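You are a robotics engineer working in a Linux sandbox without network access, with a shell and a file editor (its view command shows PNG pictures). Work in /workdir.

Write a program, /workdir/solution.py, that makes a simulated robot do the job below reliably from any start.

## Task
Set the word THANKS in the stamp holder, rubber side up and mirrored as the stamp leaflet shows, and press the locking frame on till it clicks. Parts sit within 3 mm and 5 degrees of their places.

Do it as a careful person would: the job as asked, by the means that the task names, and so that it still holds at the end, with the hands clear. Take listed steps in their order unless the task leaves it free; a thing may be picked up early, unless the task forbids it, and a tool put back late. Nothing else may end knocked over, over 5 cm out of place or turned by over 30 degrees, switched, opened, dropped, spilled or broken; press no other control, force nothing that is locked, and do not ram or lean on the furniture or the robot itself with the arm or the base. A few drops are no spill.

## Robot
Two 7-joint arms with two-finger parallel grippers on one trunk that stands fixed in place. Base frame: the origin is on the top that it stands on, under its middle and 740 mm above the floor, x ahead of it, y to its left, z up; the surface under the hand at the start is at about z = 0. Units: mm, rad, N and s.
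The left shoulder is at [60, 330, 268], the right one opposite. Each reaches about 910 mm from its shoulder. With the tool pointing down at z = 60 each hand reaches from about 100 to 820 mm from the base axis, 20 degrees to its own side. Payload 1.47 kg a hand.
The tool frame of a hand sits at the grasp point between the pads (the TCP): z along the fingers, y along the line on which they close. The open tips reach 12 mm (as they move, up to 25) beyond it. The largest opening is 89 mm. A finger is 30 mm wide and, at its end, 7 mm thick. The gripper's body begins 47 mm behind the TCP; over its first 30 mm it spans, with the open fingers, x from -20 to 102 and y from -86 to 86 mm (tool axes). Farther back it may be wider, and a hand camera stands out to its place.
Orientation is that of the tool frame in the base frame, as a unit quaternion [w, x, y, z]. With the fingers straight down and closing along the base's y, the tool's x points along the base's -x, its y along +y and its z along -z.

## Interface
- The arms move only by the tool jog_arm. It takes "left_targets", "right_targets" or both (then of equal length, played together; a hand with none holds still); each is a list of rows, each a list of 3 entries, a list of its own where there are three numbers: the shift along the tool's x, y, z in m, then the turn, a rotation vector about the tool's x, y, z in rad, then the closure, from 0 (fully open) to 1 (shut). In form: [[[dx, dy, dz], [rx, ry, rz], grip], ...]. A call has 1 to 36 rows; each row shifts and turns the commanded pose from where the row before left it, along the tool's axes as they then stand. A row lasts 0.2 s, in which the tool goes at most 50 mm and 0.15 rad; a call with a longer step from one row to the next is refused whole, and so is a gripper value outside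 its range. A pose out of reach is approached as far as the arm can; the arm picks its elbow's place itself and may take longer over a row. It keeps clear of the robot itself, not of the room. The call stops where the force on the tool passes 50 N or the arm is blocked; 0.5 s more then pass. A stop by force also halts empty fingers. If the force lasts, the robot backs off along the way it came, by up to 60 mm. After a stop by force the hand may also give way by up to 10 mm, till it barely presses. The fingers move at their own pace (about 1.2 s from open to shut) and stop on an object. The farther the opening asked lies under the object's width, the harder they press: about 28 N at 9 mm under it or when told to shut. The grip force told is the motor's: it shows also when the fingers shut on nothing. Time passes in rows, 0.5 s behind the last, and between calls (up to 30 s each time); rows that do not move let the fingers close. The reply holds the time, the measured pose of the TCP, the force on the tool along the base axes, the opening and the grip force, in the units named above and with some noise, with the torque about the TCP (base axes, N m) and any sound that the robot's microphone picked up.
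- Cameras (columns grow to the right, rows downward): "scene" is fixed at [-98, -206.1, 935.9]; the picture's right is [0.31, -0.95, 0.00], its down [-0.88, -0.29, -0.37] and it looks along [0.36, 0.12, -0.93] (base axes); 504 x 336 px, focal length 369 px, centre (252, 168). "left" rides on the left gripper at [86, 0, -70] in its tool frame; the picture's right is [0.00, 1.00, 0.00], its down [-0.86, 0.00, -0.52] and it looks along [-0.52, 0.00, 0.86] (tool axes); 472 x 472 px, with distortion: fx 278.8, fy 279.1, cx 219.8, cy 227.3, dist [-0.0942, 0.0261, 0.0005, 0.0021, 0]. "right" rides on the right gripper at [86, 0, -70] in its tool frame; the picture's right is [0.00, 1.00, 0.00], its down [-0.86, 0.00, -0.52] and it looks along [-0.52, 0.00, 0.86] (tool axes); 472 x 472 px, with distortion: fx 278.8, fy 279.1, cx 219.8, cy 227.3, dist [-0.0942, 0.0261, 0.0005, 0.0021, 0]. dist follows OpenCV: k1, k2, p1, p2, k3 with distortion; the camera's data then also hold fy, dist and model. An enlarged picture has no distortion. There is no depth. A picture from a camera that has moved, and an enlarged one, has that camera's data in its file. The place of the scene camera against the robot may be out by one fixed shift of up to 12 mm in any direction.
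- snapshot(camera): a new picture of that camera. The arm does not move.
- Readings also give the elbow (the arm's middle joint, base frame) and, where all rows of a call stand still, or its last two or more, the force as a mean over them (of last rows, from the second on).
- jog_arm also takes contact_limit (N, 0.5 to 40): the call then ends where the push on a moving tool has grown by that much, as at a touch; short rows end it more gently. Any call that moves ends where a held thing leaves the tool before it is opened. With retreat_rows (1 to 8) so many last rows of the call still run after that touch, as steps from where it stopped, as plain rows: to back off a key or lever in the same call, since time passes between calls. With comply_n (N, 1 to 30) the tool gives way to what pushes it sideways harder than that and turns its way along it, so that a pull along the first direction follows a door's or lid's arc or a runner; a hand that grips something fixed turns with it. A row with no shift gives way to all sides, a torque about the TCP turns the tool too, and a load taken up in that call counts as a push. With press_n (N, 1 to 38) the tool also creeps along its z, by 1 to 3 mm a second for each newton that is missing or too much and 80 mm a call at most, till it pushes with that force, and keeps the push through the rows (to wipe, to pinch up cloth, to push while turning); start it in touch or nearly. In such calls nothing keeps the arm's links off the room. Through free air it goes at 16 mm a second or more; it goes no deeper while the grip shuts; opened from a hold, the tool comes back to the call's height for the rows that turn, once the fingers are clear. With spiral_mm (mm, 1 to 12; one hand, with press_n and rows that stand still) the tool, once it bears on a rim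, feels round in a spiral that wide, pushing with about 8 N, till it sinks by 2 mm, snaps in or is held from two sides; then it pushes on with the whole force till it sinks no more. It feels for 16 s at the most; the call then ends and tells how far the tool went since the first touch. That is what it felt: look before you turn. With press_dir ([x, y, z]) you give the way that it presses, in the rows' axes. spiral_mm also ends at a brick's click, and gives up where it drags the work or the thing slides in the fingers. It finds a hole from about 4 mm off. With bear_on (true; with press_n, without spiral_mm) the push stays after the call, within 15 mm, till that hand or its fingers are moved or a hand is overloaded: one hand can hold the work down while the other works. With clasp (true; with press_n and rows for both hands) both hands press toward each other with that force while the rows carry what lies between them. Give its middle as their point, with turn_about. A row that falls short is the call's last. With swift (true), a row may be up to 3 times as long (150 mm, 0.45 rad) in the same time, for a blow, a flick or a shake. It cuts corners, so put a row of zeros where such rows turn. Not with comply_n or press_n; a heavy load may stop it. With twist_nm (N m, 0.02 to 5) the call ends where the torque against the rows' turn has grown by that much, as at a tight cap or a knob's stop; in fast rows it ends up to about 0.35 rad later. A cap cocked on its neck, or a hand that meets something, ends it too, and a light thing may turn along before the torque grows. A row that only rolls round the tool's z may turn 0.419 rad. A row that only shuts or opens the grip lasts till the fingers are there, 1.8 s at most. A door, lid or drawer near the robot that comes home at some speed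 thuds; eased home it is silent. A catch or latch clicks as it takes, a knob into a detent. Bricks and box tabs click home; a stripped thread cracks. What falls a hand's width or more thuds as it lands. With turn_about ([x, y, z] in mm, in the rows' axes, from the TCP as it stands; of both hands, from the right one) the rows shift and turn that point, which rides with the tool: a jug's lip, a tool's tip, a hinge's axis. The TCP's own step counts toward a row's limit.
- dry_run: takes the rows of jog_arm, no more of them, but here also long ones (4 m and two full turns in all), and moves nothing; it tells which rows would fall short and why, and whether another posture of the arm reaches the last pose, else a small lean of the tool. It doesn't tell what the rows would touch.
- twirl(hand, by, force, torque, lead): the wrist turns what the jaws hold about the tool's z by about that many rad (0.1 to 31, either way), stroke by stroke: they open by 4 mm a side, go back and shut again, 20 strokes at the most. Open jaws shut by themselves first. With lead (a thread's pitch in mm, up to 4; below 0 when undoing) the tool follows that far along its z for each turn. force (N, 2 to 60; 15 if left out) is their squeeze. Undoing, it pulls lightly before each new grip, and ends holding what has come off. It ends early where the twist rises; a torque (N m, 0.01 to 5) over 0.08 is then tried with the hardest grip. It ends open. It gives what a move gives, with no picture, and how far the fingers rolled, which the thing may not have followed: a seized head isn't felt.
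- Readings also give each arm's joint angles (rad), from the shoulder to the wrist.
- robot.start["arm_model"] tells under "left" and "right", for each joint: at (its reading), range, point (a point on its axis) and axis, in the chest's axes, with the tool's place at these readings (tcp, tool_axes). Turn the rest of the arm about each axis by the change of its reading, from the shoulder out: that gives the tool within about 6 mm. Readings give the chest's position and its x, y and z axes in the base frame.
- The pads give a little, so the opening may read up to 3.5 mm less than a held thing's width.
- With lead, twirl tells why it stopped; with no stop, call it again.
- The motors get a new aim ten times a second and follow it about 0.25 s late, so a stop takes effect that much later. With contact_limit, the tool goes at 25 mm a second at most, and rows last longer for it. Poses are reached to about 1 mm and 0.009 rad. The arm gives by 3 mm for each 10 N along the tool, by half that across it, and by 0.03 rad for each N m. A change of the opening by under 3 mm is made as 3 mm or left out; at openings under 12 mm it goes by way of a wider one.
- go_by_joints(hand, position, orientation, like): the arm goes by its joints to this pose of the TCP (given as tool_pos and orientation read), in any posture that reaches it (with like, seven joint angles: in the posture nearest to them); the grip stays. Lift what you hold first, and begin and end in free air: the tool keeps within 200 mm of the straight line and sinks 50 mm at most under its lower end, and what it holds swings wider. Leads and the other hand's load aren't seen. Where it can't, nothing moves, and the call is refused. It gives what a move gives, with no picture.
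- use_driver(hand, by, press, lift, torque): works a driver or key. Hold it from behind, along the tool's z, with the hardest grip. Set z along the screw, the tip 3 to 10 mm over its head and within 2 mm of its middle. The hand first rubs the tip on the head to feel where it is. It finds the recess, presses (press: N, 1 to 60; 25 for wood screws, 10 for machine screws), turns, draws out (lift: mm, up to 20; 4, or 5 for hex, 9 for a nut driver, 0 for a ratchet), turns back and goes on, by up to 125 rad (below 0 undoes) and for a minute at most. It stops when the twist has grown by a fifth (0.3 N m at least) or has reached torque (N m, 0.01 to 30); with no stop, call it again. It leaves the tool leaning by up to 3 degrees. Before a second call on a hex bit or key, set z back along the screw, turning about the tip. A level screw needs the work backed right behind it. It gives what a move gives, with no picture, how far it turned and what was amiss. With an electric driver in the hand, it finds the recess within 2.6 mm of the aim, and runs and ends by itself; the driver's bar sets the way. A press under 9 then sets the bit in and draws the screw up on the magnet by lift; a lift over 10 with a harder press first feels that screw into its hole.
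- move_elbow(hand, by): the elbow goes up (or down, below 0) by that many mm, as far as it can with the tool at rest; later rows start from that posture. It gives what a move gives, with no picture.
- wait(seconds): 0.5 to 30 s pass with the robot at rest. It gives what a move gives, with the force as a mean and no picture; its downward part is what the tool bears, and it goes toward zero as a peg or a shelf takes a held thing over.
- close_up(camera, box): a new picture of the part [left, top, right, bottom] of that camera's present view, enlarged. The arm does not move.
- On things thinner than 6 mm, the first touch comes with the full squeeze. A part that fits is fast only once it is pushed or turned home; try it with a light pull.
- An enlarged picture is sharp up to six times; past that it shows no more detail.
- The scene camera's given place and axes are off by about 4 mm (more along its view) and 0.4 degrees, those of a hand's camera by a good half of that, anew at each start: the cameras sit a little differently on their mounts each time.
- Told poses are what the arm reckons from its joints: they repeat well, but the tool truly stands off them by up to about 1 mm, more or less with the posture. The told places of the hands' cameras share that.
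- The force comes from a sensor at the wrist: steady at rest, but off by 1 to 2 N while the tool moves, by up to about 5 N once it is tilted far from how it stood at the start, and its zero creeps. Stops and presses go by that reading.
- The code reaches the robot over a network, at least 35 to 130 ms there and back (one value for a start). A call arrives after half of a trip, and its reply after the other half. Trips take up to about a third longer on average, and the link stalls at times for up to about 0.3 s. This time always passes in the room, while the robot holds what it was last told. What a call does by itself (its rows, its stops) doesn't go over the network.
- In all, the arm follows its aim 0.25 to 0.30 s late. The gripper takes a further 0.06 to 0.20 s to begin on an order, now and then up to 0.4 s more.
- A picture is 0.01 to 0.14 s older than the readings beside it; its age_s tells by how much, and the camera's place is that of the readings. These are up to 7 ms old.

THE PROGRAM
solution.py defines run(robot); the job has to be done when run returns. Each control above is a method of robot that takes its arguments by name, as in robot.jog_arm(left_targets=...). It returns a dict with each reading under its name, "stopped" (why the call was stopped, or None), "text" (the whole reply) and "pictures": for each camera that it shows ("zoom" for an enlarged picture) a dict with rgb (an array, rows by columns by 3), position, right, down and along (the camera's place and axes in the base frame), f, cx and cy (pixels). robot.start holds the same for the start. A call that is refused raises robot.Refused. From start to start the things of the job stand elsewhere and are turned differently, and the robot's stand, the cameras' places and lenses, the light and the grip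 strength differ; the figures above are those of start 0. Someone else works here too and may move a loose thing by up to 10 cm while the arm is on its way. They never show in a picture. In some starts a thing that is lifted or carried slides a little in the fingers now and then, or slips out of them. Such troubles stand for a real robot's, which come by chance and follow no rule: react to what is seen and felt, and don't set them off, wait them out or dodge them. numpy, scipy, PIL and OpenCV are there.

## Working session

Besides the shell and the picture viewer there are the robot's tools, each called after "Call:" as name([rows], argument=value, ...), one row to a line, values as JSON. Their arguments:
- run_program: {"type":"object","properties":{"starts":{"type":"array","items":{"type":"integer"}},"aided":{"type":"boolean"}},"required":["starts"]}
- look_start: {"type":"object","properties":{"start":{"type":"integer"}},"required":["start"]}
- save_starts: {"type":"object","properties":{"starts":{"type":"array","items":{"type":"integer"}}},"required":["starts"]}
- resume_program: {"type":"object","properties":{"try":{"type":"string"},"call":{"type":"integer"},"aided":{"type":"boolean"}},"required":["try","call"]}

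Start 0 reads:
clock: 0.0
left_tool_pos: [378.8, 98.7, 329.0]
left_orientation: [-0.002, -0.001, 1.0, 0.001]
left_ft_force: [0.0, 0.0, 0.0]
left_torque: [0.0, 0.0, 0.0]
left_opening: 88.7
left_gripper_force: 0.2
left_joint angles: [0.857, -0.291, -0.195, 2.044, -0.056, 1.388, -2.461]
left_elbow: [44.9, 362.9, 563.0]
right_tool_pos: [378.7, -266.1, 311.4]
right_orientation: [0.002, -0.001, 1.0, 0.0]
right_ft_force: [0.0, 0.0, 0.0]
right_torque: [0.0, 0.0, 0.0]
right_opening: 88.7
right_gripper_force: 0.0
right_joint angles: [1.262, -0.803, -0.73, 2.26, -0.503, 1.541, -2.423]
right_elbow: [38.2, -516.0, 499.9]
chest position: [0.0, -0.1, 268.0]
chest axes: [[1.0, 0.0004, 0.0], [-0.0004, 1.0, 0.0], [0.0, 0.0, 1.0]]
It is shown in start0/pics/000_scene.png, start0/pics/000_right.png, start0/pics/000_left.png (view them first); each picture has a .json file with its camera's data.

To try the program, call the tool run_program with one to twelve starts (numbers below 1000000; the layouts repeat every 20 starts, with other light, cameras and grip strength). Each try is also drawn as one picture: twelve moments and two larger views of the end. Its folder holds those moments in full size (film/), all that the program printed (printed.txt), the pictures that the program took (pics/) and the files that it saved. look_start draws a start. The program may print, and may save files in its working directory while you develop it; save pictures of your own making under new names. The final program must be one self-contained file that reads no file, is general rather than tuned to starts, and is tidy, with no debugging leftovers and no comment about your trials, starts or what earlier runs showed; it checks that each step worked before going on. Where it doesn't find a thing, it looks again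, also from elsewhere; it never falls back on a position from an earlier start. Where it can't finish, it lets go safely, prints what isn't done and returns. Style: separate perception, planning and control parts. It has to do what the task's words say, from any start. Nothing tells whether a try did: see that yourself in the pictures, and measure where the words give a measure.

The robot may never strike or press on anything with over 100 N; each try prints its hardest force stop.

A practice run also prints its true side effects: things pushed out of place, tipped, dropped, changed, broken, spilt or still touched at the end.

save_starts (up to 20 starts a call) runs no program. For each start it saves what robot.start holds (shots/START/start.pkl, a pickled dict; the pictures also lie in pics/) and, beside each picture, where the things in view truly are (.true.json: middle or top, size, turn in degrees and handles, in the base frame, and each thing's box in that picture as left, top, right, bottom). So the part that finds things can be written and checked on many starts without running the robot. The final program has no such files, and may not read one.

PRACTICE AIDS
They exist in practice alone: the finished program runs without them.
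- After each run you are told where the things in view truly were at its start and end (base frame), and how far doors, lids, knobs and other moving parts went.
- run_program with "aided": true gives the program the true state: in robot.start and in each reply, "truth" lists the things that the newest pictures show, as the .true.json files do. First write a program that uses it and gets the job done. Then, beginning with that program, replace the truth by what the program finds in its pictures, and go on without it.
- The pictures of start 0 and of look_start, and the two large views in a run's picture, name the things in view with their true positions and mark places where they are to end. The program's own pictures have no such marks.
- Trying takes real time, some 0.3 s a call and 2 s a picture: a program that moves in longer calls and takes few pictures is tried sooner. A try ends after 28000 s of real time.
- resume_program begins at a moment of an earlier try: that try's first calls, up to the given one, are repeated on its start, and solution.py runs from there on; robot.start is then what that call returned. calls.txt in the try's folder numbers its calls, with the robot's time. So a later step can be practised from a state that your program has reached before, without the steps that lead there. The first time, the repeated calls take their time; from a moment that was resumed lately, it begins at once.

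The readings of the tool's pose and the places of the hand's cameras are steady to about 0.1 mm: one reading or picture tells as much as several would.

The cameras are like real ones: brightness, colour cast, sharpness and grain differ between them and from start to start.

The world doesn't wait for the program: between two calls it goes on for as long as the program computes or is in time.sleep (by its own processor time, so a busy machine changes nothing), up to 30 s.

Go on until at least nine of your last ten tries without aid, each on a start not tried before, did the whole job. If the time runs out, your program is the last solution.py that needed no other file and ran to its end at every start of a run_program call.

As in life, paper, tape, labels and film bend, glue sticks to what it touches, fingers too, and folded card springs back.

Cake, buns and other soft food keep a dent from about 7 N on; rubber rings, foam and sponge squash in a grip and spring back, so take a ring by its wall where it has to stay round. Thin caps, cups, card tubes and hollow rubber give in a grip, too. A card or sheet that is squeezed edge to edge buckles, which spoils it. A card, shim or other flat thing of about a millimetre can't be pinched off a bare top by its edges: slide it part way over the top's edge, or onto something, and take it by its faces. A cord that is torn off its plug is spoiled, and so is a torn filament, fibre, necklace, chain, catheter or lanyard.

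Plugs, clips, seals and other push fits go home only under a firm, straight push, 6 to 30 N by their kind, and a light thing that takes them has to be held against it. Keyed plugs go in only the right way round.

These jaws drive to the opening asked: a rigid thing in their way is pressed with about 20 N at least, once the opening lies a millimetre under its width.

```bash
cd /workdir; ls -laR . | head -50; cat start0/pics/*.json; nproc; free -g; python3 -c "import cv2, scipy, numpy, PIL; print(cv2.__version__, scipy.__version__, numpy.__version__, PIL.__version__)"
```

```text
.:
total 16
drwxr-xr-x  4 agent agent 4096 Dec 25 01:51 .
drwxr-xr-x 22 root  root  4096 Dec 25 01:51 ..
drwxr-xr-x  2 agent agent 4096 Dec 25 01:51 pics
drwxr-xr-x  3 agent agent 4096 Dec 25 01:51 start0

./pics:
total 8
drwxr-xr-x 2 agent agent 4096 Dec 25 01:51 .
drwxr-xr-x 4 agent agent 4096 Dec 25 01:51 ..

./start0:
total 12
drwxr-xr-x 3 agent agent 4096 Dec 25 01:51 .
drwxr-xr-x 4 agent agent 4096 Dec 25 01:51 ..
drwxr-xr-x 2 agent agent 4096 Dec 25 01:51 pics

./start0/pics:
total 788
drwxr-xr-x 2 agent agent   4096 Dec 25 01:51 .
drwxr-xr-x 3 agent agent   4096 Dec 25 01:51 ..
-rw-r--r-- 1 agent agent    269 Jan  1  1970 000_left.json
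-rw-r--r-- 1 agent agent 269474 Jan  1  1970 000_left.png
-rw-r--r-- 1 agent agent    271 Jan  1  1970 000_right.json
-rw-r--r-- 1 agent agent 232741 Jan  1  1970 000_right.png
-rw-r--r-- 1 agent agent    196 Jan  1  1970 000_scene.json
-rw-r--r-- 1 agent agent 282359 Jan  1  1970 000_scene.png
{"position": [292.4, 98.8, 399.1], "right": [-0.0015, 1.0, 0.0016], "down": [0.8581, 0.0005, 0.5135], "along": [0.5135, 0.0021, -0.8581], "f": 278.8, "cx": 219.8, "cy": 227.3, "fy": 279.1, "dist": [-0.0942, 0.0261, 0.0005, 0.0021, 0], "model": "radial", "age_s": 0.036}{"position": [293.0, -265.3, 381.6], "right": [-0.0006, 1.0, 0.0003], "down": [0.8552, 0.0004, 0.5183], "along": [0.5183, 0.0006, -0.8552], "f": 278.8, "cx": 219.8, "cy": 227.3, "fy": 279.1, "dist": [-0.0942, 0.0261, 0.0005, 0.0021, 0], "model": "radial", "age_s": 0.025}{"position": [-98.0, -206.1, 935.9], "right": [0.3075, -0.9515, 0.0], "down": [-0.8822, -0.2851, -0.3748], "along": [0.3566, 0.1153, -0.9271], "f": 369.4, "cx": 252.0, "cy": 168.0, "age_s": 0.086}2
               total        used        free      shared  buff/cache   available
Mem:               3           0           3           0           0           3
Swap:              0           0           0
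4.12.0 1.16.1 2.3.5 12.3.0
```

View /workdir/start0/pics/000_scene.png

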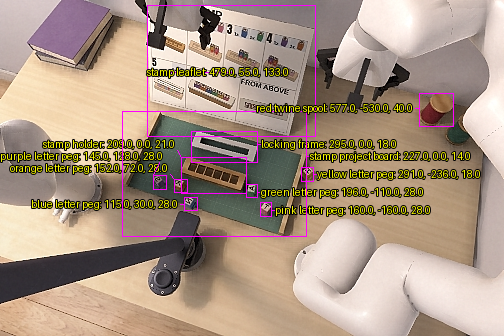

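View /workdir/start0/pics/000_left.png

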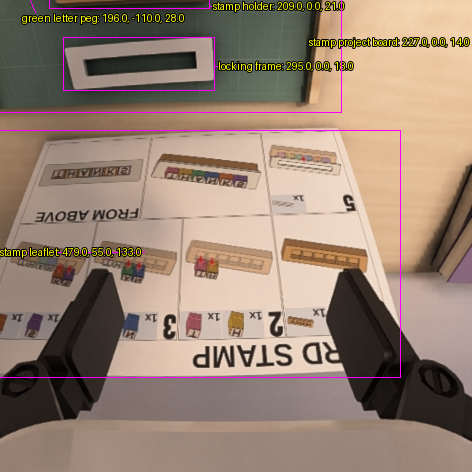

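View /workdir/start0/pics/000_right.png

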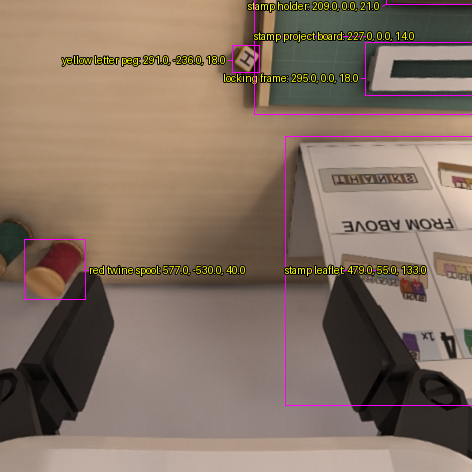

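Call:
save_starts(starts=[0,1,2,3,4,5,6,7,8,9,10,11,12,13,14,15,16,17,18,19])

```text
shots/0: start.pkl, pics/000_scene.true.json, pics/000_right.true.json, pics/000_left.true.json
shots/1: start.pkl, pics/000_scene.true.json, pics/000_right.true.json, pics/000_left.true.json
shots/2: start.pkl, pics/000_scene.true.json, pics/000_right.true.json, pics/000_left.true.json
shots/3: start.pkl, pics/000_scene.true.json, pics/000_right.true.json, pics/000_left.true.json
shots/4: start.pkl, pics/000_scene.true.json, pics/000_right.true.json, pics/000_left.true.json
shots/5: start.pkl, pics/000_scene.true.json, pics/000_right.true.json, pics/000_left.true.json
shots/6: start.pkl, pics/000_scene.true.json, pics/000_right.true.json, pics/000_left.true.json
shots/7: start.pkl, pics/000_scene.true.json, pics/000_right.true.json, pics/000_left.true.json
shots/8: start.pkl, pics/000_scene.true.json, pics/000_right.true.json, pics/000_left.true.json
shots/9: start.pkl, pics/000_scene.true.json, pics/000_right.true.json, pics/000_left.true.json
shots/10: start.pkl, pics/000_scene.true.json, pics/000_right.true.json, pics/000_left.true.json
shots/11: start.pkl, pics/000_scene.true.json, pics/000_right.true.json, pics/000_left.true.json
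shots/12: start.pkl, pics/000_scene.true.json, pics/000_right.true.json, pics/000_left.true.json
shots/13: start.pkl, pics/000_scene.true.json, pics/000_right.true.json, pics/000_left.true.json
shots/14: start.pkl, pics/000_scene.true.json, pics/000_right.true.json, pics/000_left.true.json
shots/15: start.pkl, pics/000_scene.true.json, pics/000_right.true.json, pics/000_left.true.json
shots/16: start.pkl, pics/000_scene.true.json, pics/000_right.true.json, pics/000_left.true.json
shots/17: start.pkl, pics/000_scene.true.json, pics/000_right.true.json, pics/000_left.true.json
shots/18: start.pkl, pics/000_scene.true.json, pics/000_right.true.json, pics/000_left.true.json
shots/19: start.pkl, pics/000_scene.true.json, pics/000_right.true.json, pics/000_left.true.json
```

```bash
cd /workdir; ls shots/0 shots/0/pics; cat shots/0/pics/000_scene.true.json; echo; python3 -c "
import pickle
d=pickle.load(open('shots/0/start.pkl','rb'))
for k,v in d.items():
    if k=='pictures':
        for c,p in v.items(): print(c,{a:(b if a!='rgb' else b.shape) for a,b in p.items()})
    else: print(k,repr(v))
"
```

```text
shots/0:
pics
start.pkl

shots/0/pics:
000_left.json
000_left.png
000_left.true.json
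000_right.json
000_right.png
000_right.true.json
000_scene.json
000_scene.png
000_scene.true.json
{"time_s": 0.0, "things": [{"name": "pink letter peg", "centre": [160.0, -160.0, 28.0], "size": [20.0, 24.0, 36.0], "yaw": -108.0, "tilt": 0, "foot_top_z": [10.0, 46.0], "box": [260, 202, 271, 216]}, {"name": "yellow letter peg", "centre": [291.0, -236.0, 18.0], "size": [20.0, 24.0, 36.0], "yaw": 148.0, "tilt": 0, "foot_top_z": [0.0, 36.0], "box": [301, 167, 313, 181]}, {"name": "green letter peg", "centre": [196.0, -110.0, 28.0], "size": [20.0, 24.0, 36.0], "yaw": 7.0, "tilt": 0, "foot_top_z": [10.0, 46.0], "box": [246, 184, 257, 197]}, {"name": "blue letter peg", "centre": [115.0, 30.0, 28.0], "size": [20.0, 24.0, 36.0], "yaw": -9.0, "tilt": 0, "foot_top_z": [10.0, 46.0], "box": [184, 197, 197, 210]}, {"name": "orange letter peg", "centre": [152.0, 72.0, 28.0], "size": [20.0, 24.0, 36.0], "yaw": -5.0, "tilt": 0, "foot_top_z": [10.0, 46.0], "box": [174, 179, 187, 192]}, {"name": "purple letter peg", "centre": [145.0, 128.0, 28.0], "size": [20.0, 24.0, 36.0], "yaw": -120.0, "tilt": 0, "foot_top_z": [10.0, 46.0], "box": [153, 175, 166, 189]}, {"name": "locking frame", "centre": [295.0, 0.0, 18.0], "size": [176.0, 46.0, 16.0], "yaw": -88.0, "tilt": 0, "foot_top_z": [10.0, 26.0], "box": [191, 131, 257, 162]}, {"name": "stamp leaflet", "centre": [479.0, 55.0, 133.0], "size": [420.0, 193.0, 265.0], "yaw": -88.0, "tilt": 0, "foot_top_z": [0.0, 265.0], "box": [147, 5, 315, 136]}, {"name": "stamp holder", "centre": [209.0, 0.0, 21.0], "size": [168.0, 46.0, 22.0], "yaw": -90.0, "tilt": 0, "foot_top_z": [10.0, 32.0], "box": [181, 157, 246, 193]}, {"name": "stamp project board", "centre": [227.0, 0.0, 14.0], "size": [440.0, 230.0, 28.0], "yaw": -90.0, "tilt": 0, "foot_top_z": [0.0, 28.0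], "box": [122, 111, 306, 236]}, {"name": "red twine spool", "centre": [577.0, -530.0, 40.0], "size": [60.0, 60.0, 80.0], "yaw": 90.0, "tilt": 0, "foot_top_z": [0.0, 80.0], "box": [419, 93, 453, 126]}]}
stopped None
text 'clock: 0.0\nleft_tool_pos: [378.8, 98.7, 329.0]\nleft_orientation: [-0.002, -0.001, 1.0, 0.001]\nleft_ft_force: [0.0, 0.0, 0.0]\nleft_torque: [0.0, 0.0, 0.0]\nleft_opening: 88.7\nleft_gripper_force: 0.2\nleft_joint angles: [0.857, -0.291, -0.195, 2.044, -0.056, 1.388, -2.461]\nleft_elbow: [44.9, 362.9, 563.0]\nright_tool_pos: [378.7, -266.1, 311.4]\nright_orientation: [0.002, -0.001, 1.0, 0.0]\nright_ft_force: [0.0, 0.0, 0.0]\nright_torque: [0.0, 0.0, 0.0]\nright_opening: 88.7\nright_gripper_force: 0.0\nright_joint angles: [1.262, -0.803, -0.73, 2.26, -0.503, 1.541, -2.423]\nright_elbow: [38.2, -516.0, 499.9]\nchest position: [0.0, -0.1, 268.0]\nchest axes: [[1.0, 0.0004, 0.0], [-0.0004, 1.0, 0.0], [0.0, 0.0, 1.0]]'
clock 0.0
left_tool_pos [378.8, 98.7, 329.0]
left_orientation [-0.002, -0.001, 1.0, 0.001]
left_ft_force [0.0, 0.0, 0.0]
left_torque [0.0, 0.0, 0.0]
left_opening 88.7
left_gripper_force 0.2
left_joint angles [0.857, -0.291, -0.195, 2.044, -0.056, 1.388, -2.461]
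left_elbow [44.9, 362.9, 563.0]
right_tool_pos [378.7, -266.1, 311.4]
right_orientation [0.002, -0.001, 1.0, 0.0]
right_ft_force [0.0, 0.0, 0.0]
right_torque [0.0, 0.0, 0.0]
right_opening 88.7
right_gripper_force 0.0
right_joint angles [1.262, -0.803, -0.73, 2.26, -0.503, 1.541, -2.423]
right_elbow [38.2, -516.0, 499.9]
chest position [0.0, -0.1, 268.0]
chest axes [[1.0, 0.0004, 0.0], [-0.0004, 1.0, 0.0], [0.0, 0.0, 1.0]]
scene {'position': array([ -98. , -206.1,  935.9]), 'right': array([ 0.3075, -0.9515,  0.    ]), 'down': array([-0.8822, -0.2851, -0.3748]), 'along': array([ 0.3566,  0.1153, -0.9271]), 'f': 369.4, 'cx': 252.0, 'cy': 168.0, 'age_s': 0.086, 'rgb': (336, 504, 3)}
right {'position': array([ 293. , -265.3,  381.6]), 'right': array([-6.e-04,  1.e+00,  3.e-04]), 'down': array([8.552e-01, 4.000e-04, 5.183e-01]), 'along': array([ 5.183e-01,  6.000e-04, -8.552e-01]), 'f': 278.8, 'cx': 219.8, 'cy': 227.3, 'fy': 279.1, 'dist': array([-0.0942,  0.0261,  0.0005,  0.0021,  0.    ]), 'model': 'radial', 'age_s': 0.025, 'rgb': (472, 472, 3)}
left {'position': array([292.4,  98.8, 399.1]), 'right': array([-0.0015,  1.    ,  0.0016]), 'down': array([8.581e-01, 5.000e-04, 5.135e-01]), 'along': array([ 0.5135,  0.0021, -0.8581]), 'f': 278.8, 'cx': 219.8, 'cy': 227.3, 'fy': 279.1, 'dist': array([-0.0942,  0.0261,  0.0005,  0.0021,  0.    ]), 'model': 'radial', 'age_s': 0.036, 'rgb': (472, 472, 3)}
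arm_model {'left': {'at': [0.85643, -0.29234, -0.1953, 2.04413, -0.0562, 1.38754, -2.46004], 'range': [[-3.05433, 3.05433], [-2.02458, 2.05949], [-3.05433, 3.05433], [-0.05236, 3.15905], [-3.05433, 3.05433], [-1.65806, 3.10669], [-3.05433, 3.05433]], 'point': [[60.0, 330.0, 0.0], [60.0, 330.0, 0.0], [4.7, 393.8, 280.6], [44.7, 363.2, 295.4], [320.4, 146.1, 308.1], [320.4, 146.1, 308.1], [379.2, 98.4, 210.9]], 'axis': [[0.0, 0.0, -1.0], [0.7555, 0.6551, 0.0], [0.1888, -0.2177, -0.9576], [0.6194, 0.7831, -0.0559], [-0.7643, 0.6177, 0.1849], [0.6285, 0.7778, -0.0008], [0.0027, -0.0012, 1.0]], 'slides': [False, False, False, False, False, False, False], 'tcp': [378.8, 98.6, 61.1], 'tool_axes': [[-1.0, -0.002, 0.0027], [-0.002, 1.0, 0.0012], [-0.0027, 0.0012, -1.0]]}, 'right': {'at': [1.26187, -0.80338, -0.73007, 2.2595, -0.503, 1.54147, -2.42199], 'range': [[-3.05433, 3.05433], [-2.02458, 2.05949], [-3.05433, 3.05433], [-0.05236, 3.15905], [-3.05433, 3.05433], [-1.65806, 3.10669], [-3.05433, 3.05433]], 'point': [[60.0, -330.0, 0.0], [60.0, -330.0, 0.0], [-4.1, -530.9, 203.5], [37.5, -515.6, 231.6], [320.7, -316.4, 290.2], [320.7, -316.4, 290.2], [378.1, -266.3, 193.4]], 'axis': [[0.0, 0.0, 1.0], [-0.9527, 0.304, 0.0], [-0.2188, -0.6856, 0.6943], [-0.569, 0.6677, 0.48], [0.7511, 0.6597, -0.0274], [-0.66, 0.7513, -0.0022], [0.0029, -0.0003, -1.0]], 'slides': [False, False, False, False, False, False, False], 'tcp': [378.5, -266.4, 43.6], 'tool_axes': [[-1.0, -0.0011, -0.0029], [-0.0011, 1.0, -0.0003], [0.0029, -0.0003, -1.0]]}}
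```

```bash
cd /workdir; mkdir -p dev; python3 -c "
import cv2,numpy as np
for part in range(2):
    ims=[cv2.imread(f'shots/{i}/pics/000_scene.png') for i in range(part*10,part*10+10)]
    print([im.shape for im in ims])
    ims=[cv2.resize(im,(504,336)) for im in ims]
    ims+= [ims[0]*0]*2
    cv2.imwrite(f'dev/m{part}.png',np.vstack([np.hstack(ims[r*3:r*3+3]) for r in range(4)]))
"
```

```text
[(336, 504, 3), (336, 504, 3), (336, 504, 3), (336, 504, 3), (336, 504, 3), (336, 504, 3), (336, 504, 3), (336, 504, 3), (336, 504, 3), (336, 504, 3)]
[(336, 504, 3), (336, 504, 3), (336, 504, 3), (336, 504, 3), (336, 504, 3), (336, 504, 3), (336, 504, 3), (336, 504, 3), (336, 504, 3), (336, 504, 3)]
```

View /workdir/dev/m0.png

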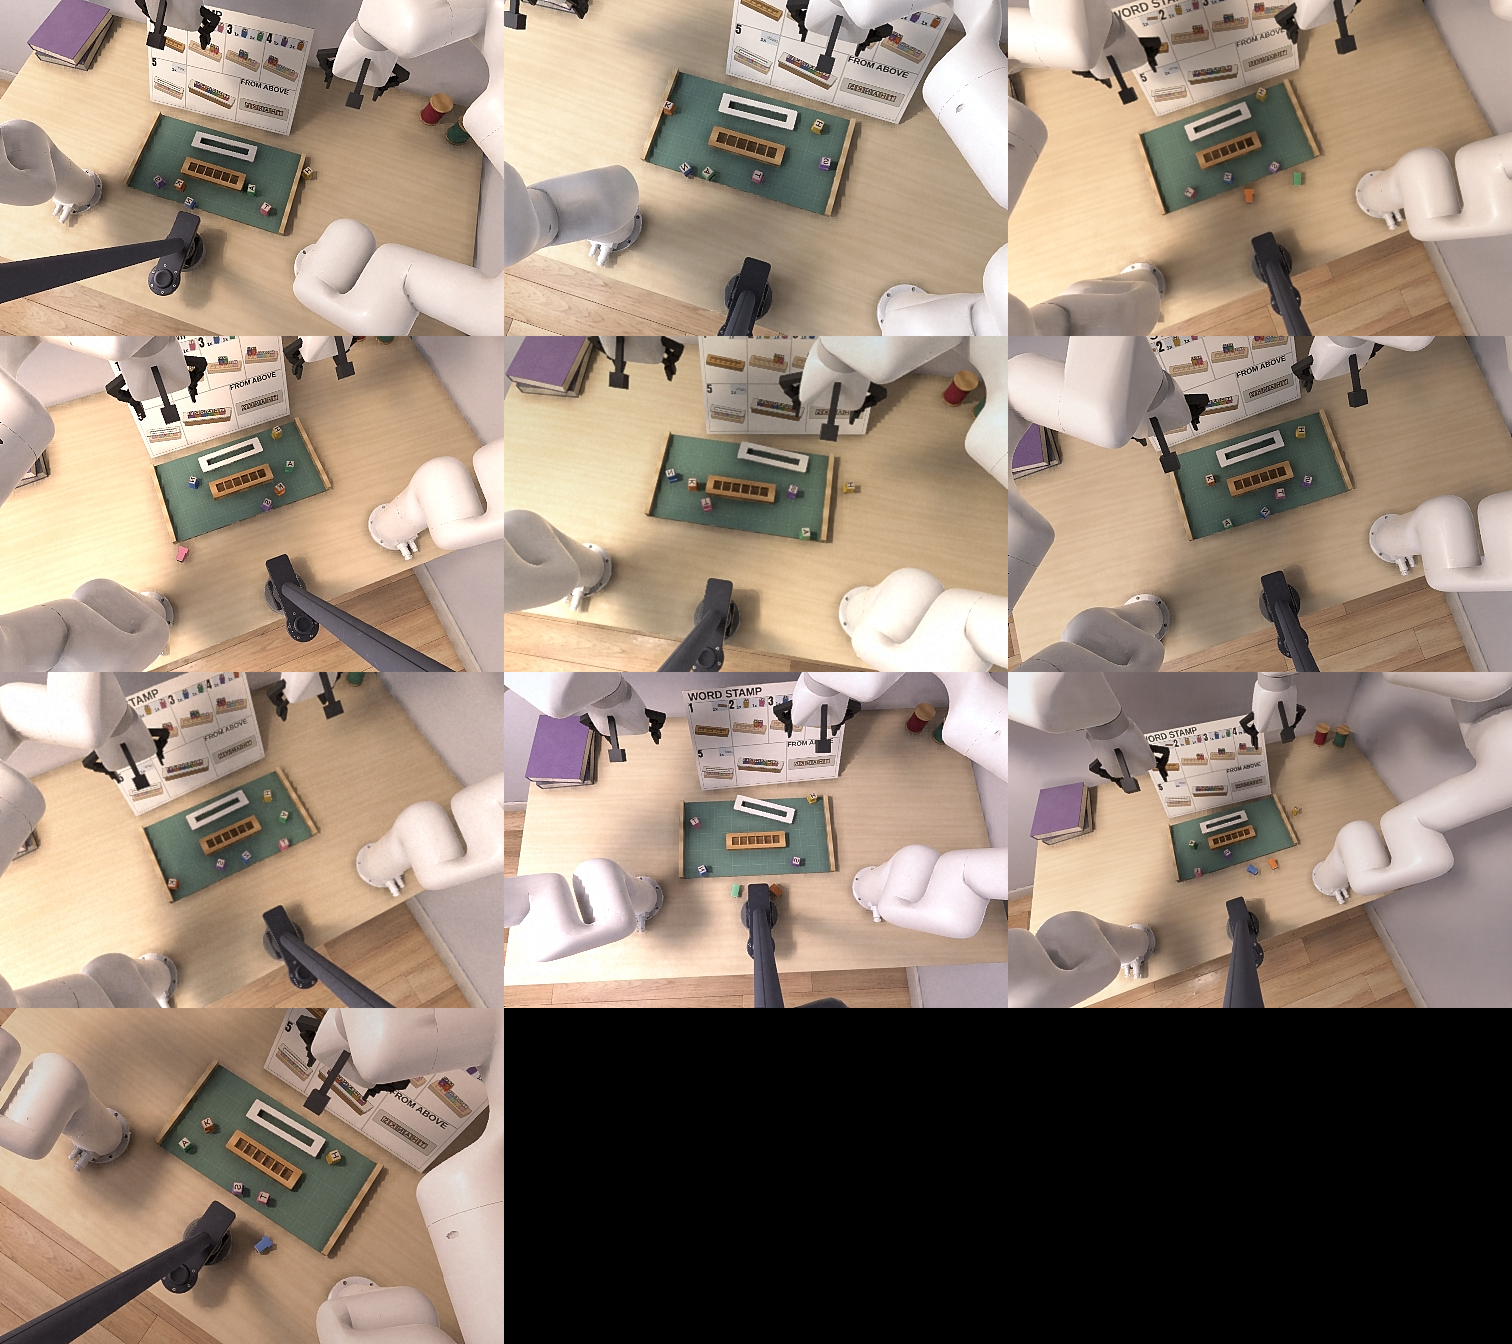

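View /workdir/dev/m1.png

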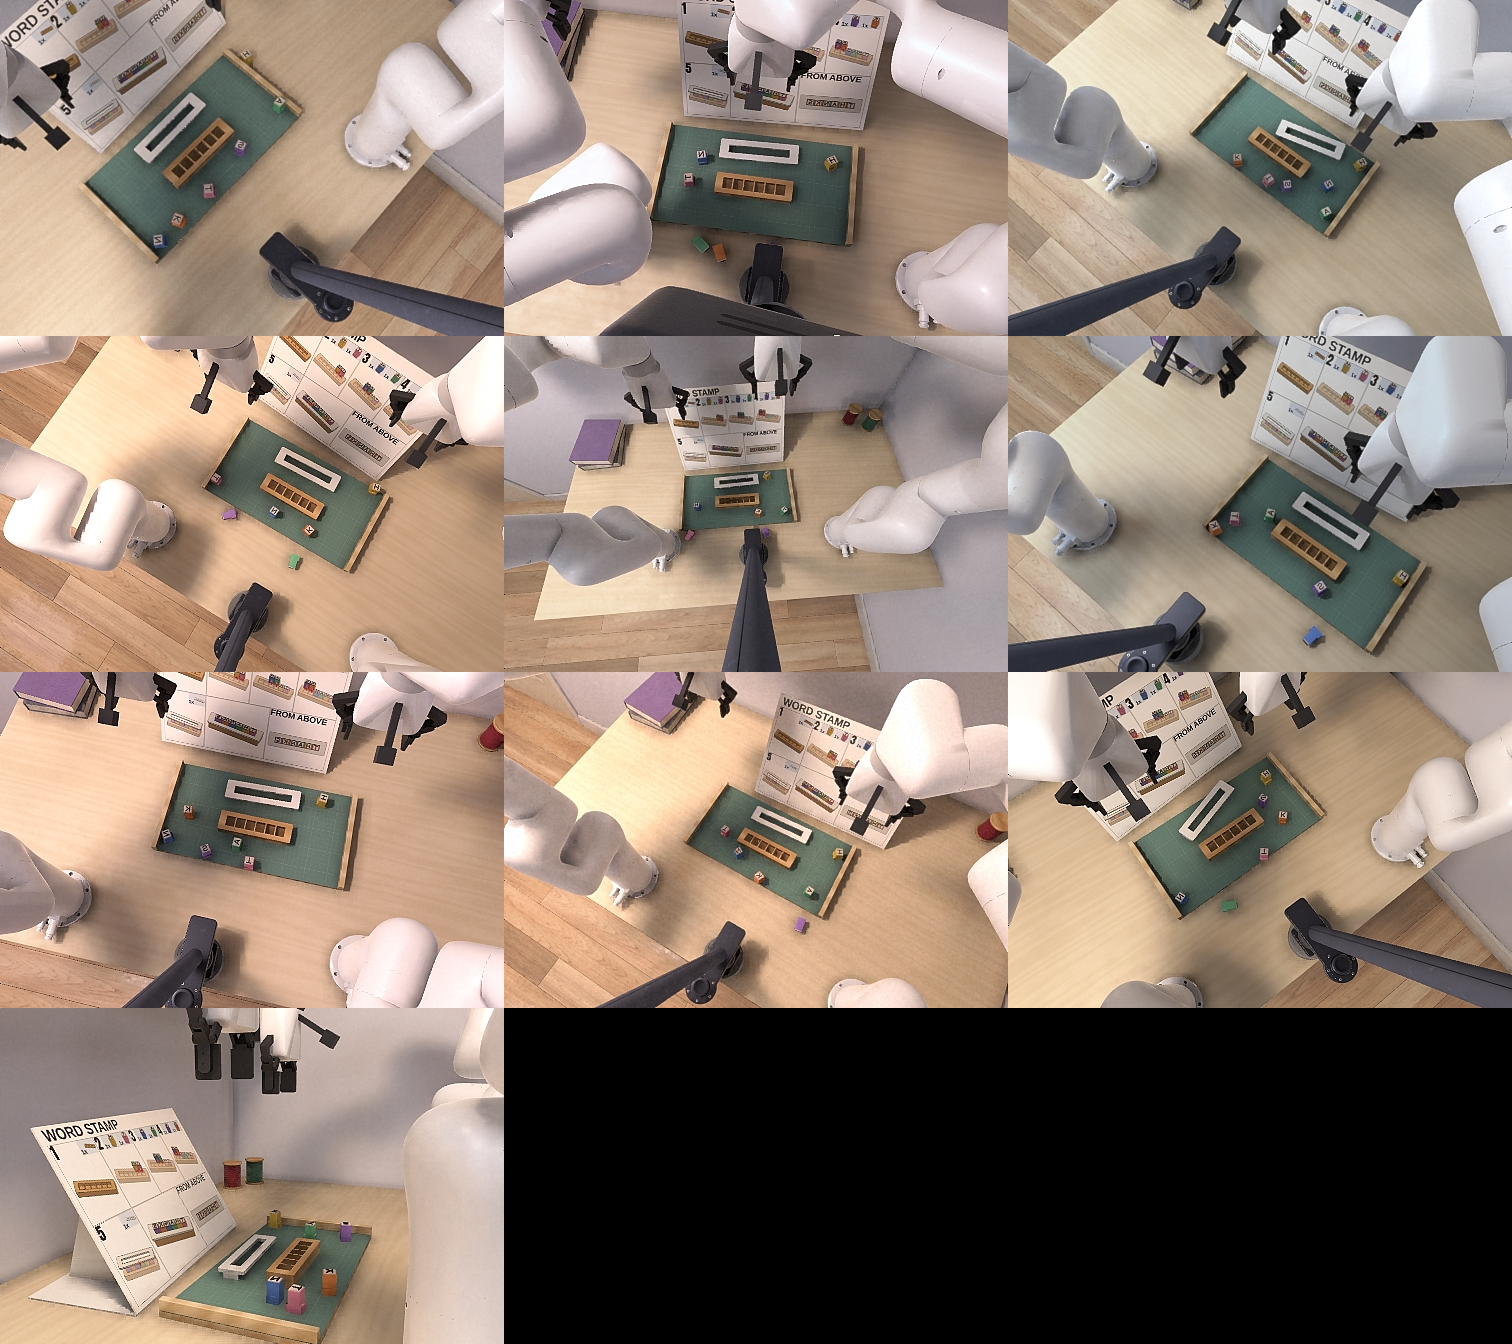

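```bash
cd /workdir; python3 -c "
import json,pickle
for i in range(20):
    T={}
    for c in ['scene','left','right']:
        for t in json.load(open(f'shots/{i}/pics/000_{c}.true.json'))['things']: T[t['name']]=t
    d=pickle.load(open(f'shots/{i}/start.pkl','rb'))
    print(i, d['left_tool_pos'], d['right_tool_pos'], d['chest position'], d['pictures']['scene']['position'], d['pictures']['scene']['f'],d['pictures']['left']['f'])
    print('   ',' | '.join('%s %d,%d,%d y%d'%(n.replace(' letter peg','').replace('stamp ',''),*t['centre'],t['yaw'])+(' TILT%s'%t['tilt'] if t['tilt'] else '') for n,t in sorted(T.items())))
"
```

```text
0 [378.8, 98.7, 329.0] [378.7, -266.1, 311.4] [0.0, -0.1, 268.0] [ -98.  -206.1  935.9] 369.4 278.8
    blue 115,30,28 y-9 | green 196,-110,28 y7 | locking frame 295,0,18 y-88 | orange 152,72,28 y-5 | pink 160,-160,28 y-108 | purple 145,128,28 y-120 | red twine spool 577,-530,40 y90 | holder 209,0,21 y-90 | leaflet 479,55,133 y-88 | project board 227,0,14 y-90 | yellow 291,-236,18 y148
1 [408.6, 493.7, 259.9] [462.3, -13.4, 297.7] [-0.1, -0.2, 268.1] [  46.4  -11.7 1027.9] 461.6 278.8
    blue 218,213,28 y-35 | green 223,162,28 y153 | grey scrapbook album 617,675,16 y-87 | locking frame 395,100,18 y-88 | orange 343,296,28 y84 | pink 248,56,28 y174 | purple 321,-78,28 y-85 | purple scrapbook album 617,675,48 y-95 | holder 309,100,21 y-90 | leaflet 564,-8,133 y-91 | project board 327,100,14 y-90 | yellow 399,-41,28 y-9
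2 [474.8, 133.9, 263.9] [397.8, -236.3, 328.2] [0.0, 0.0, 268.0] [ 72.8   3.5 944. ] 357.8 278.8
    blue 240,27,28 y-30 | green 174,-141,11 y-112 TILT98 | locking frame 395,0,18 y-88 | orange 177,-7,10 y-78 TILT90 | pink 238,131,28 y-51 | purple 223,-95,28 y-51 | holder 309,0,21 y-90 | leaflet 567,-59,133 y-91 | project board 327,0,14 y-90 | yellow 424,-136,28 y131
3 [374.3, 114.5, 346.1] [407.6, -218.9, 272.7] [0.0, 0.0, 268.0] [-60.7 104.7 901.3] 356.1 278.8
    blue 349,121,28 y144 | green 304,-137,28 y-114 | locking frame 395,0,18 y-88 | orange 252,-87,28 y-74 | pink 177,207,10 y-80 TILT90 | purple 223,-40,28 y132 | holder 309,0,21 y-90 | leaflet 567,1,133 y-90 | project board 327,0,14 y-90 | yellow 414,-144,28 y13
4 [419.8, 193.6, 303.7] [361.1, -152.4, 331.6] [0.0, 0.2, 267.9] [-51.4 -85.5 939.5] 394.4 278.8
    blue 318,176,28 y-64 | green 220,-169,28 y-167 | locking frame 410,-66,18 y85 | orange 302,118,28 y9 | pink 257,75,28 y113 | purple 322,-127,28 y78 | holder 309,0,21 y-90 | leaflet 586,-75,133 y-81 | project board 327,0,14 y-90 | yellow 359,-265,18 y-168
5 [377.6, 103.8, 320.5] [404.3, -224.8, 279.8] [-0.1, 0.1, 267.9] [ 98.9  22.6 949.7] 365.0 278.8
    blue 221,-35,28 y32 | green 223,64,28 y-82 | locking frame 395,-50,18 y-88 | orange 344,73,28 y2 | pink 255,-87,28 y171 | purple 266,-163,28 y55 | holder 309,-50,21 y-90 | leaflet 580,-12,133 y-86 | project board 327,-50,14 y-90 | yellow 396,-191,28 y-16
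6 [442.3, 137.3, 285.0] [402.7, -227.9, 324.7] [0.1, 0.2, 268.0] [-12.   99.5 920.3] 346.9 278.8
    blue 233,-12,28 y19 | green 292,-156,28 y135 | locking frame 395,0,18 y-88 | orange 251,191,28 y-32 | pink 221,-118,28 y-93 | purple 244,58,28 y138 | holder 309,0,21 y-90 | leaflet 590,9,133 y-88 | project board 327,0,14 y-90 | yellow 370,-144,28 y161
7 [382.0, 261.3, 307.4] [370.3, -127.1, 332.7] [0.0, 0.0, 268.0] [-60.2   5.2 992.6] 345.5 278.8
    blue 129,152,28 y24 | green 70,63,11 y-105 TILT98 | grey scrapbook album 517,575,16 y-87 | locking frame 305,-29,18 y-108 | orange 65,-51,11 y132 TILT98 | pink 270,173,28 y-62 | purple 142,-110,28 y-14 | purple scrapbook album 517,575,48 y-95 | holder 209,0,21 y-90 | leaflet 489,-46,133 y-87 | project board 227,0,14 y-90 | yellow 333,-173,28 y109
8 [372.0, 122.3, 330.2] [403.8, -226.2, 331.2] [-0.2, -0.0, 268.0] [-95.4 -22.1 775.6] 232.0 278.8
    blue 170,-85,10 y-92 TILT90 | green 324,89,28 y147 | locking frame 383,-40,18 y91 | orange 168,-158,11 y98 TILT98 | pink 217,92,28 y82 | purple 249,-19,28 y-160 | holder 309,-50,21 y-90 | leaflet 567,-53,133 y-92 | project board 327,-50,14 y-90 | yellow 347,-319,18 y-150
9 [381.6, 261.1, 343.7] [314.9, -59.9, 347.6] [-0.2, -0.1, 268.1] [   4.2 -106.3  987.6] 461.6 278.8
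    blue 58,-98,10 y30 TILT90 | green 142,157,28 y-11 | locking frame 295,0,18 y-88 | orange 205,143,28 y149 | pink 139,-46,28 y12 | purple 126,10,28 y-152 | holder 209,0,21 y-90 | leaflet 482,-91,133 y-92 | project board 227,0,14 y-90 | yellow 297,-122,28 y-125
10 [446.5, 121.9, 269.0] [387.3, -253.0, 293.7] [-0.1, 0.0, 268.1] [  8.9 105.6 927.8] 454.3 278.8
    blue 235,134,28 y-38 | green 258,-245,28 y95 | locking frame 395,-50,18 y-88 | orange 237,80,28 y-68 | pink 235,-5,28 y140 | purple 251,-117,28 y18 | holder 309,-50,21 y-90 | leaflet 579,-112,133 y-86 | project board 327,-50,14 y-90 | yellow 393,-285,18 y79
11 [324.6, 424.4, 361.4] [316.3, 50.0, 296.9] [-0.0, 0.0, 268.1] [-105.3   -4.3  987.4] 461.6 278.8
    blue 263,174,28 y105 | green 73,144,11 y-37 TILT98 | grey scrapbook album 517,625,16 y-87 | locking frame 295,50,18 y-88 | orange 60,102,11 y117 TILT98 | pink 206,192,28 y14 | purple scrapbook album 517,625,48 y-95 | holder 209,50,21 y-90 | leaflet 475,34,133 y-87 | project board 227,50,14 y-90 | yellow 288,-112,28 y-58
12 [359.4, 155.9, 355.7] [375.1, -111.9, 294.6] [-0.1, 0.1, 268.0] [ 6.000e-01 -1.321e+02  9.238e+02] 379.1 278.8
    blue 312,-98,28 y-23 | green 253,-132,28 y-26 | locking frame 388,8,18 y104 | orange 229,119,28 y133 | pink 234,25,28 y75 | purple 250,-20,28 y45 | holder 309,50,21 y-90 | leaflet 574,151,133 y-86 | project board 327,50,14 y-90 | yellow 408,-131,28 y153
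13 [383.4, 258.5, 301.3] [482.5, -96.5, 299.7] [0.1, -0.0, 268.1] [108.   44.5 966.7] 363.6 278.8
    blue 250,70,28 y84 | green 165,-38,10 y57 TILT90 | locking frame 395,50,18 y-88 | orange 252,-31,28 y164 | pink 248,244,28 y177 | purple 184,168,10 y-56 TILT90 | holder 309,50,21 y-90 | leaflet 585,72,133 y-96 | project board 327,50,14 y-90 | yellow 437,-126,28 y102
14 [400.7, 230.9, 281.4] [381.7, -86.3, 359.7] [0.1, -0.0, 267.9] [-100.2   -4.5  769.3] 206.3 278.8
    blue 196,202,28 y-100 | green 153,-124,28 y33 | locking frame 295,50,18 y-88 | orange 153,-27,28 y-117 | pink 88,233,10 y-166 TILT90 | purple 78,-50,11 y-67 TILT98 | holder 209,50,21 y-90 | leaflet 474,60,133 y-88 | project board 227,50,14 y-90 | yellow 308,-75,28 y-50
15 [348.2, 179.4, 343.5] [351.2, -172.8, 333.9] [-0.0, -0.0, 268.0] [   4.1 -203.3  907. ] 427.8 278.8
    blue 167,-211,10 y-68 TILT90 | green 320,11,28 y24 | locking frame 395,-100,18 y-88 | orange 222,89,28 y-115 | pink 266,68,28 y-145 | purple 253,-168,28 y160 | holder 309,-100,21 y-90 | leaflet 580,-18,133 y-84 | project board 327,-100,14 y-90 | yellow 376,-290,28 y89
16 [415.5, 203.8, 261.7] [399.5, -232.7, 327.3] [0.1, 0.2, 267.9] [ -32.9 -118.8  931.3] 423.9 278.8
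    blue 243,139,28 y-145 | green 259,-19,28 y-4 | locking frame 395,-50,18 y-88 | orange 312,108,28 y-81 | pink 223,-55,28 y93 | purple 229,46,28 y-55 | purple scrapbook album 617,525,48 y-95 | holder 309,-50,21 y-90 | leaflet 590,22,133 y-90 | project board 327,-50,14 y-90 | yellow 408,-190,28 y174
17 [486.7, 321.3, 276.6] [367.4, -134.8, 336.5] [-0.1, 0.3, 268.0] [ -24.4 -120.   942.7] 349.1 278.8
    blue 256,111,28 y153 | green 253,-110,28 y175 | grey scrapbook album 617,625,16 y-87 | locking frame 395,50,18 y-88 | orange 223,25,28 y-113 | pink 296,177,28 y82 | purple 168,-129,11 y-83 TILT98 | purple scrapbook album 617,625,48 y-95 | holder 309,50,21 y-90 | leaflet 569,-26,133 y-88 | project board 327,50,14 y-90 | yellow 392,-133,28 y27
18 [361.4, 150.0, 349.7] [363.0, -147.4, 317.1] [-0.1, -0.2, 268.0] [-11.7 149.9 912.2] 382.1 278.8
    blue 246,187,28 y-69 | green 169,106,10 y67 TILT90 | locking frame 401,12,18 y-71 | orange 268,-128,28 y46 | pink 219,-33,28 y49 | purple 335,-117,28 y-160 | holder 309,0,21 y-90 | leaflet 588,42,133 y-84 | project board 327,0,14 y-90 | yellow 385,-164,28 y90
19 [346.6, 182.5, 341.6] [376.6, -107.5, 314.6] [0.1, 0.2, 268.1] [ 79.1 726.7 338.3] 461.6 278.8
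    blue 299,131,28 y-3 | green 322,-139,28 y-87 | locking frame 395,0,18 y-88 | orange 232,75,28 y-164 | pink 262,147,28 y83 | purple 256,-164,28 y-161 | holder 309,0,21 y-90 | leaflet 584,31,133 y-85 | project board 327,0,14 y-90 | yellow 416,-192,28 y-97
```

```bash
cd /workdir; cat > solution.py <<'E'
import numpy as np
def run(robot):
    for box in ([25,100,130,205],[110,100,215,205],[50,190,155,295],[140,165,245,270],[205,200,305,300],[255,250,345,330],[260,200,360,290]):
        r=robot.close_up(camera='scene',box=box)
        p=r['pictures']; print(list(p)); 
        print({k:(v if k!='rgb' else v.shape) for k,v in p['zoom'].items()})
    print(r['text']); print(r.keys())
    print(r.get('truth'))
    print([m for m in dir(robot) if not m.startswith('_')])
E
```

```text
(no output)
```

Call:
run_program(starts=[19], aided=true)

```text
start 19: the program ran to its end; ended at 1 s after 7 calls; force stops 0; side effects: none; picture: runs/002_start19/film.png
truly, at the start (base frame, mm): pink letter peg middle [262.0, 147.0, 28.0], turned 83.0 degrees; yellow letter peg middle [416.0, -192.0, 28.0], turned -97.0 degrees; green letter peg middle [322.0, -139.0, 28.0], turned -87.0 degrees; blue letter peg middle [299.0, 131.0, 28.0], turned -3.0 degrees; orange letter peg middle [232.0, 75.0, 28.0], turned -164.0 degrees; purple letter peg middle [256.0, -164.0, 28.0], turned -161.0 degrees; locking frame middle [395.0, 0.0, 18.0], turned -88.0 degrees; stamp holder middle [309.0, 0.0, 21.0], turned -90.0 degrees; stamp project board middle [327.0, 0.0, 14.0], turned -90.0 degrees; stamp leaflet middle [584.0, 31.0, 133.0], turned -85.0 degrees
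truly, at the end (base frame, mm): pink letter peg middle [262.0, 147.0, 28.0], turned 83.0 degrees; yellow letter peg middle [416.0, -192.0, 28.0], turned -97.0 degrees; green letter peg middle [322.0, -139.0, 28.0], turned -87.0 degrees; blue letter peg middle [299.0, 131.0, 28.0], turned -3.0 degrees; orange letter peg middle [232.0, 75.0, 28.0], turned -164.0 degrees; purple letter peg middle [256.0, -164.0, 28.0], turned -161.0 degrees; locking frame middle [395.0, 0.0, 18.0], turned -88.0 degrees; stamp holder middle [309.0, 0.0, 21.0], turned -90.0 degrees; stamp project board middle [327.0, 0.0, 14.0], turned -90.0 degrees; stamp leaflet middle [584.0, 31.0, 133.0], turned -85.0 degrees
g': array([ 0.3778, -0.9005, -0.2156]), 'f': 1477.0, 'cx': 442.4, 'cy': 9.6, 'age_s': 0.134, 'rgb': (336, 504, 3)}
['zoom']
{'position': array([ 79.1, 726.7, 338.3]), 'right': array([-0.9221, -0.3869,  0.    ]), 'down': array([-0.0834,  0.1988, -0.9765]), 'along': array([ 0.3778, -0.9005, -0.2156]), 'f': 1550.9, 'cx': 241.9, 'cy': -107.5, 'age_s': 0.125, 'rgb': (336, 504, 3)}
['zoom']
{'position': array([ 79.1, 726.7, 338.3]), 'right': array([-0.9221, -0.3869,  0.    ]), 'down': array([-0.0834,  0.1988, -0.9765]), 'along': array([ 0.3778, -0.9005, -0.2156]), 'f': 1938.6, 'cx': 50.4, 'cy': -344.4, 'age_s': 0.135, 'rgb': (336, 504, 3)}
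['zoom']
{'position': array([ 79.1, 726.7, 338.3]), 'right': array([-0.9221, -0.3869,  0.    ]), 'down': array([-0.0834,  0.1988, -0.9765]), 'along': array([ 0.3778, -0.9005, -0.2156]), 'f': 1723.2, 'cx': 35.5, 'cy': -119.5, 'age_s': 0.135, 'rgb': (336, 504, 3)}
3.73 times; it has an f, cx and cy of its own
dict_keys(['stopped', 'text', '3.73 times; it has an f, cx and cy of its own', 'truth', 'pictures'])
[{'name': 'pink letter peg', 'centre': [262.0, 147.0, 28.0], 'size': [20.0, 24.0, 36.0], 'yaw': 83.0, 'tilt': 0, 'foot_top_z': [10.0, 46.0]}, {'name': 'yellow letter peg', 'centre': [416.0, -192.0, 28.0], 'size': [20.0, 24.0, 36.0], 'yaw': -97.0, 'tilt': 0, 'foot_top_z': [10.0, 46.0]}, {'name': 'green letter peg', 'centre': [322.0, -139.0, 28.0], 'size': [20.0, 24.0, 36.0], 'yaw': -87.0, 'tilt': 0, 'foot_top_z': [10.0, 46.0]}, {'name': 'blue letter peg', 'centre': [299.0, 131.0, 28.0], 'size': [20.0, 24.0, 36.0], 'yaw': -3.0, 'tilt': 0, 'foot_top_z': [10.0, 46.0]}, {'name': 'orange letter peg', 'centre': [232.0, 75.0, 28.0], 'size': [20.0, 24.0, 36.0], 'yaw': -164.0, 'tilt': 0, 'foot_top_z': [10.0, 46.0]}, {'name': 'purple letter peg', 'centre': [256.0, -164.0, 28.0], 'size': [20.0, 24.0, 36.0], 'yaw': -161.0, 'tilt': 0, 'foot_top_z': [10.0, 46.0]}, {'name': 'locking frame', 'centre': [395.0, 0.0, 18.0], 'size': [176.0, 46.0, 16.0], 'yaw': -88.0, 'tilt': 0, 'foot_top_z': [10.0, 26.0]}, {'name': 'stamp holder', 'centre': [309.0, 0.0, 21.0], 'size': [168.0, 46.0, 22.0], 'yaw': -90.0, 'tilt': 0, 'foot_top_z': [10.0, 32.0]}, {'name': 'stamp project board', 'centre': [327.0, 0.0, 14.0], 'size': [440.0, 230.0, 28.0], 'yaw': -90.0, 'tilt': 0, 'foot_top_z': [0.0, 28.0]}, {'name': 'stamp leaflet', 'centre': [584.0, 31.0, 133.0], 'size': [420.0, 193.0, 265.0], 'yaw': -85.0, 'tilt':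 0, 'foot_top_z': [0.0, 265.0]}]
['Refused', 'start']
```

```bash
cd /workdir; ls -R runs/002_start19; cat runs/002_start19/calls.txt; python3 -c "
import cv2,glob,numpy as np
fs=sorted(glob.glob('runs/002_start19/pics/*zoom*.png'));print(fs)
ims=[cv2.imread(f) for f in fs]
ims+=[ims[0]*0]*(9-len(ims))
cv2.imwrite('dev/a.png',np.vstack([np.hstack(ims[r*3:r*3+3]) for r in range(3)]))
"
```

```text
runs/002_start19:
calls.txt
film
film.png
pics
printed.txt
solution.py

runs/002_start19/film:
00_0s.png
01_0s.png
02_0s.png
03_0s.png
04_0s.png
05_0s.png
06_1s.png
07_1s.png
08_1s.png
09_1s.png
10_1s.png
11_1s.png

runs/002_start19/pics:
000_left.json
000_left.png
000_right.json
000_right.png
000_scene.json
000_scene.png
001_zoom.json
001_zoom.png
002_zoom.json
002_zoom.png
003_zoom.json
003_zoom.png
004_zoom.json
004_zoom.png
005_zoom.json
005_zoom.png
006_zoom.json
006_zoom.png
007_zoom.json
007_zoom.png
1 0.1 s close_up
2 0.2 s close_up
3 0.2 s close_up
4 0.4 s close_up
5 0.6 s close_up
6 0.7 s close_up
7 0.8 s close_up
['runs/002_start19/pics/001_zoom.png', 'runs/002_start19/pics/002_zoom.png', 'runs/002_start19/pics/003_zoom.png', 'runs/002_start19/pics/004_zoom.png', 'runs/002_start19/pics/005_zoom.png', 'runs/002_start19/pics/006_zoom.png', 'runs/002_start19/pics/007_zoom.png']
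```

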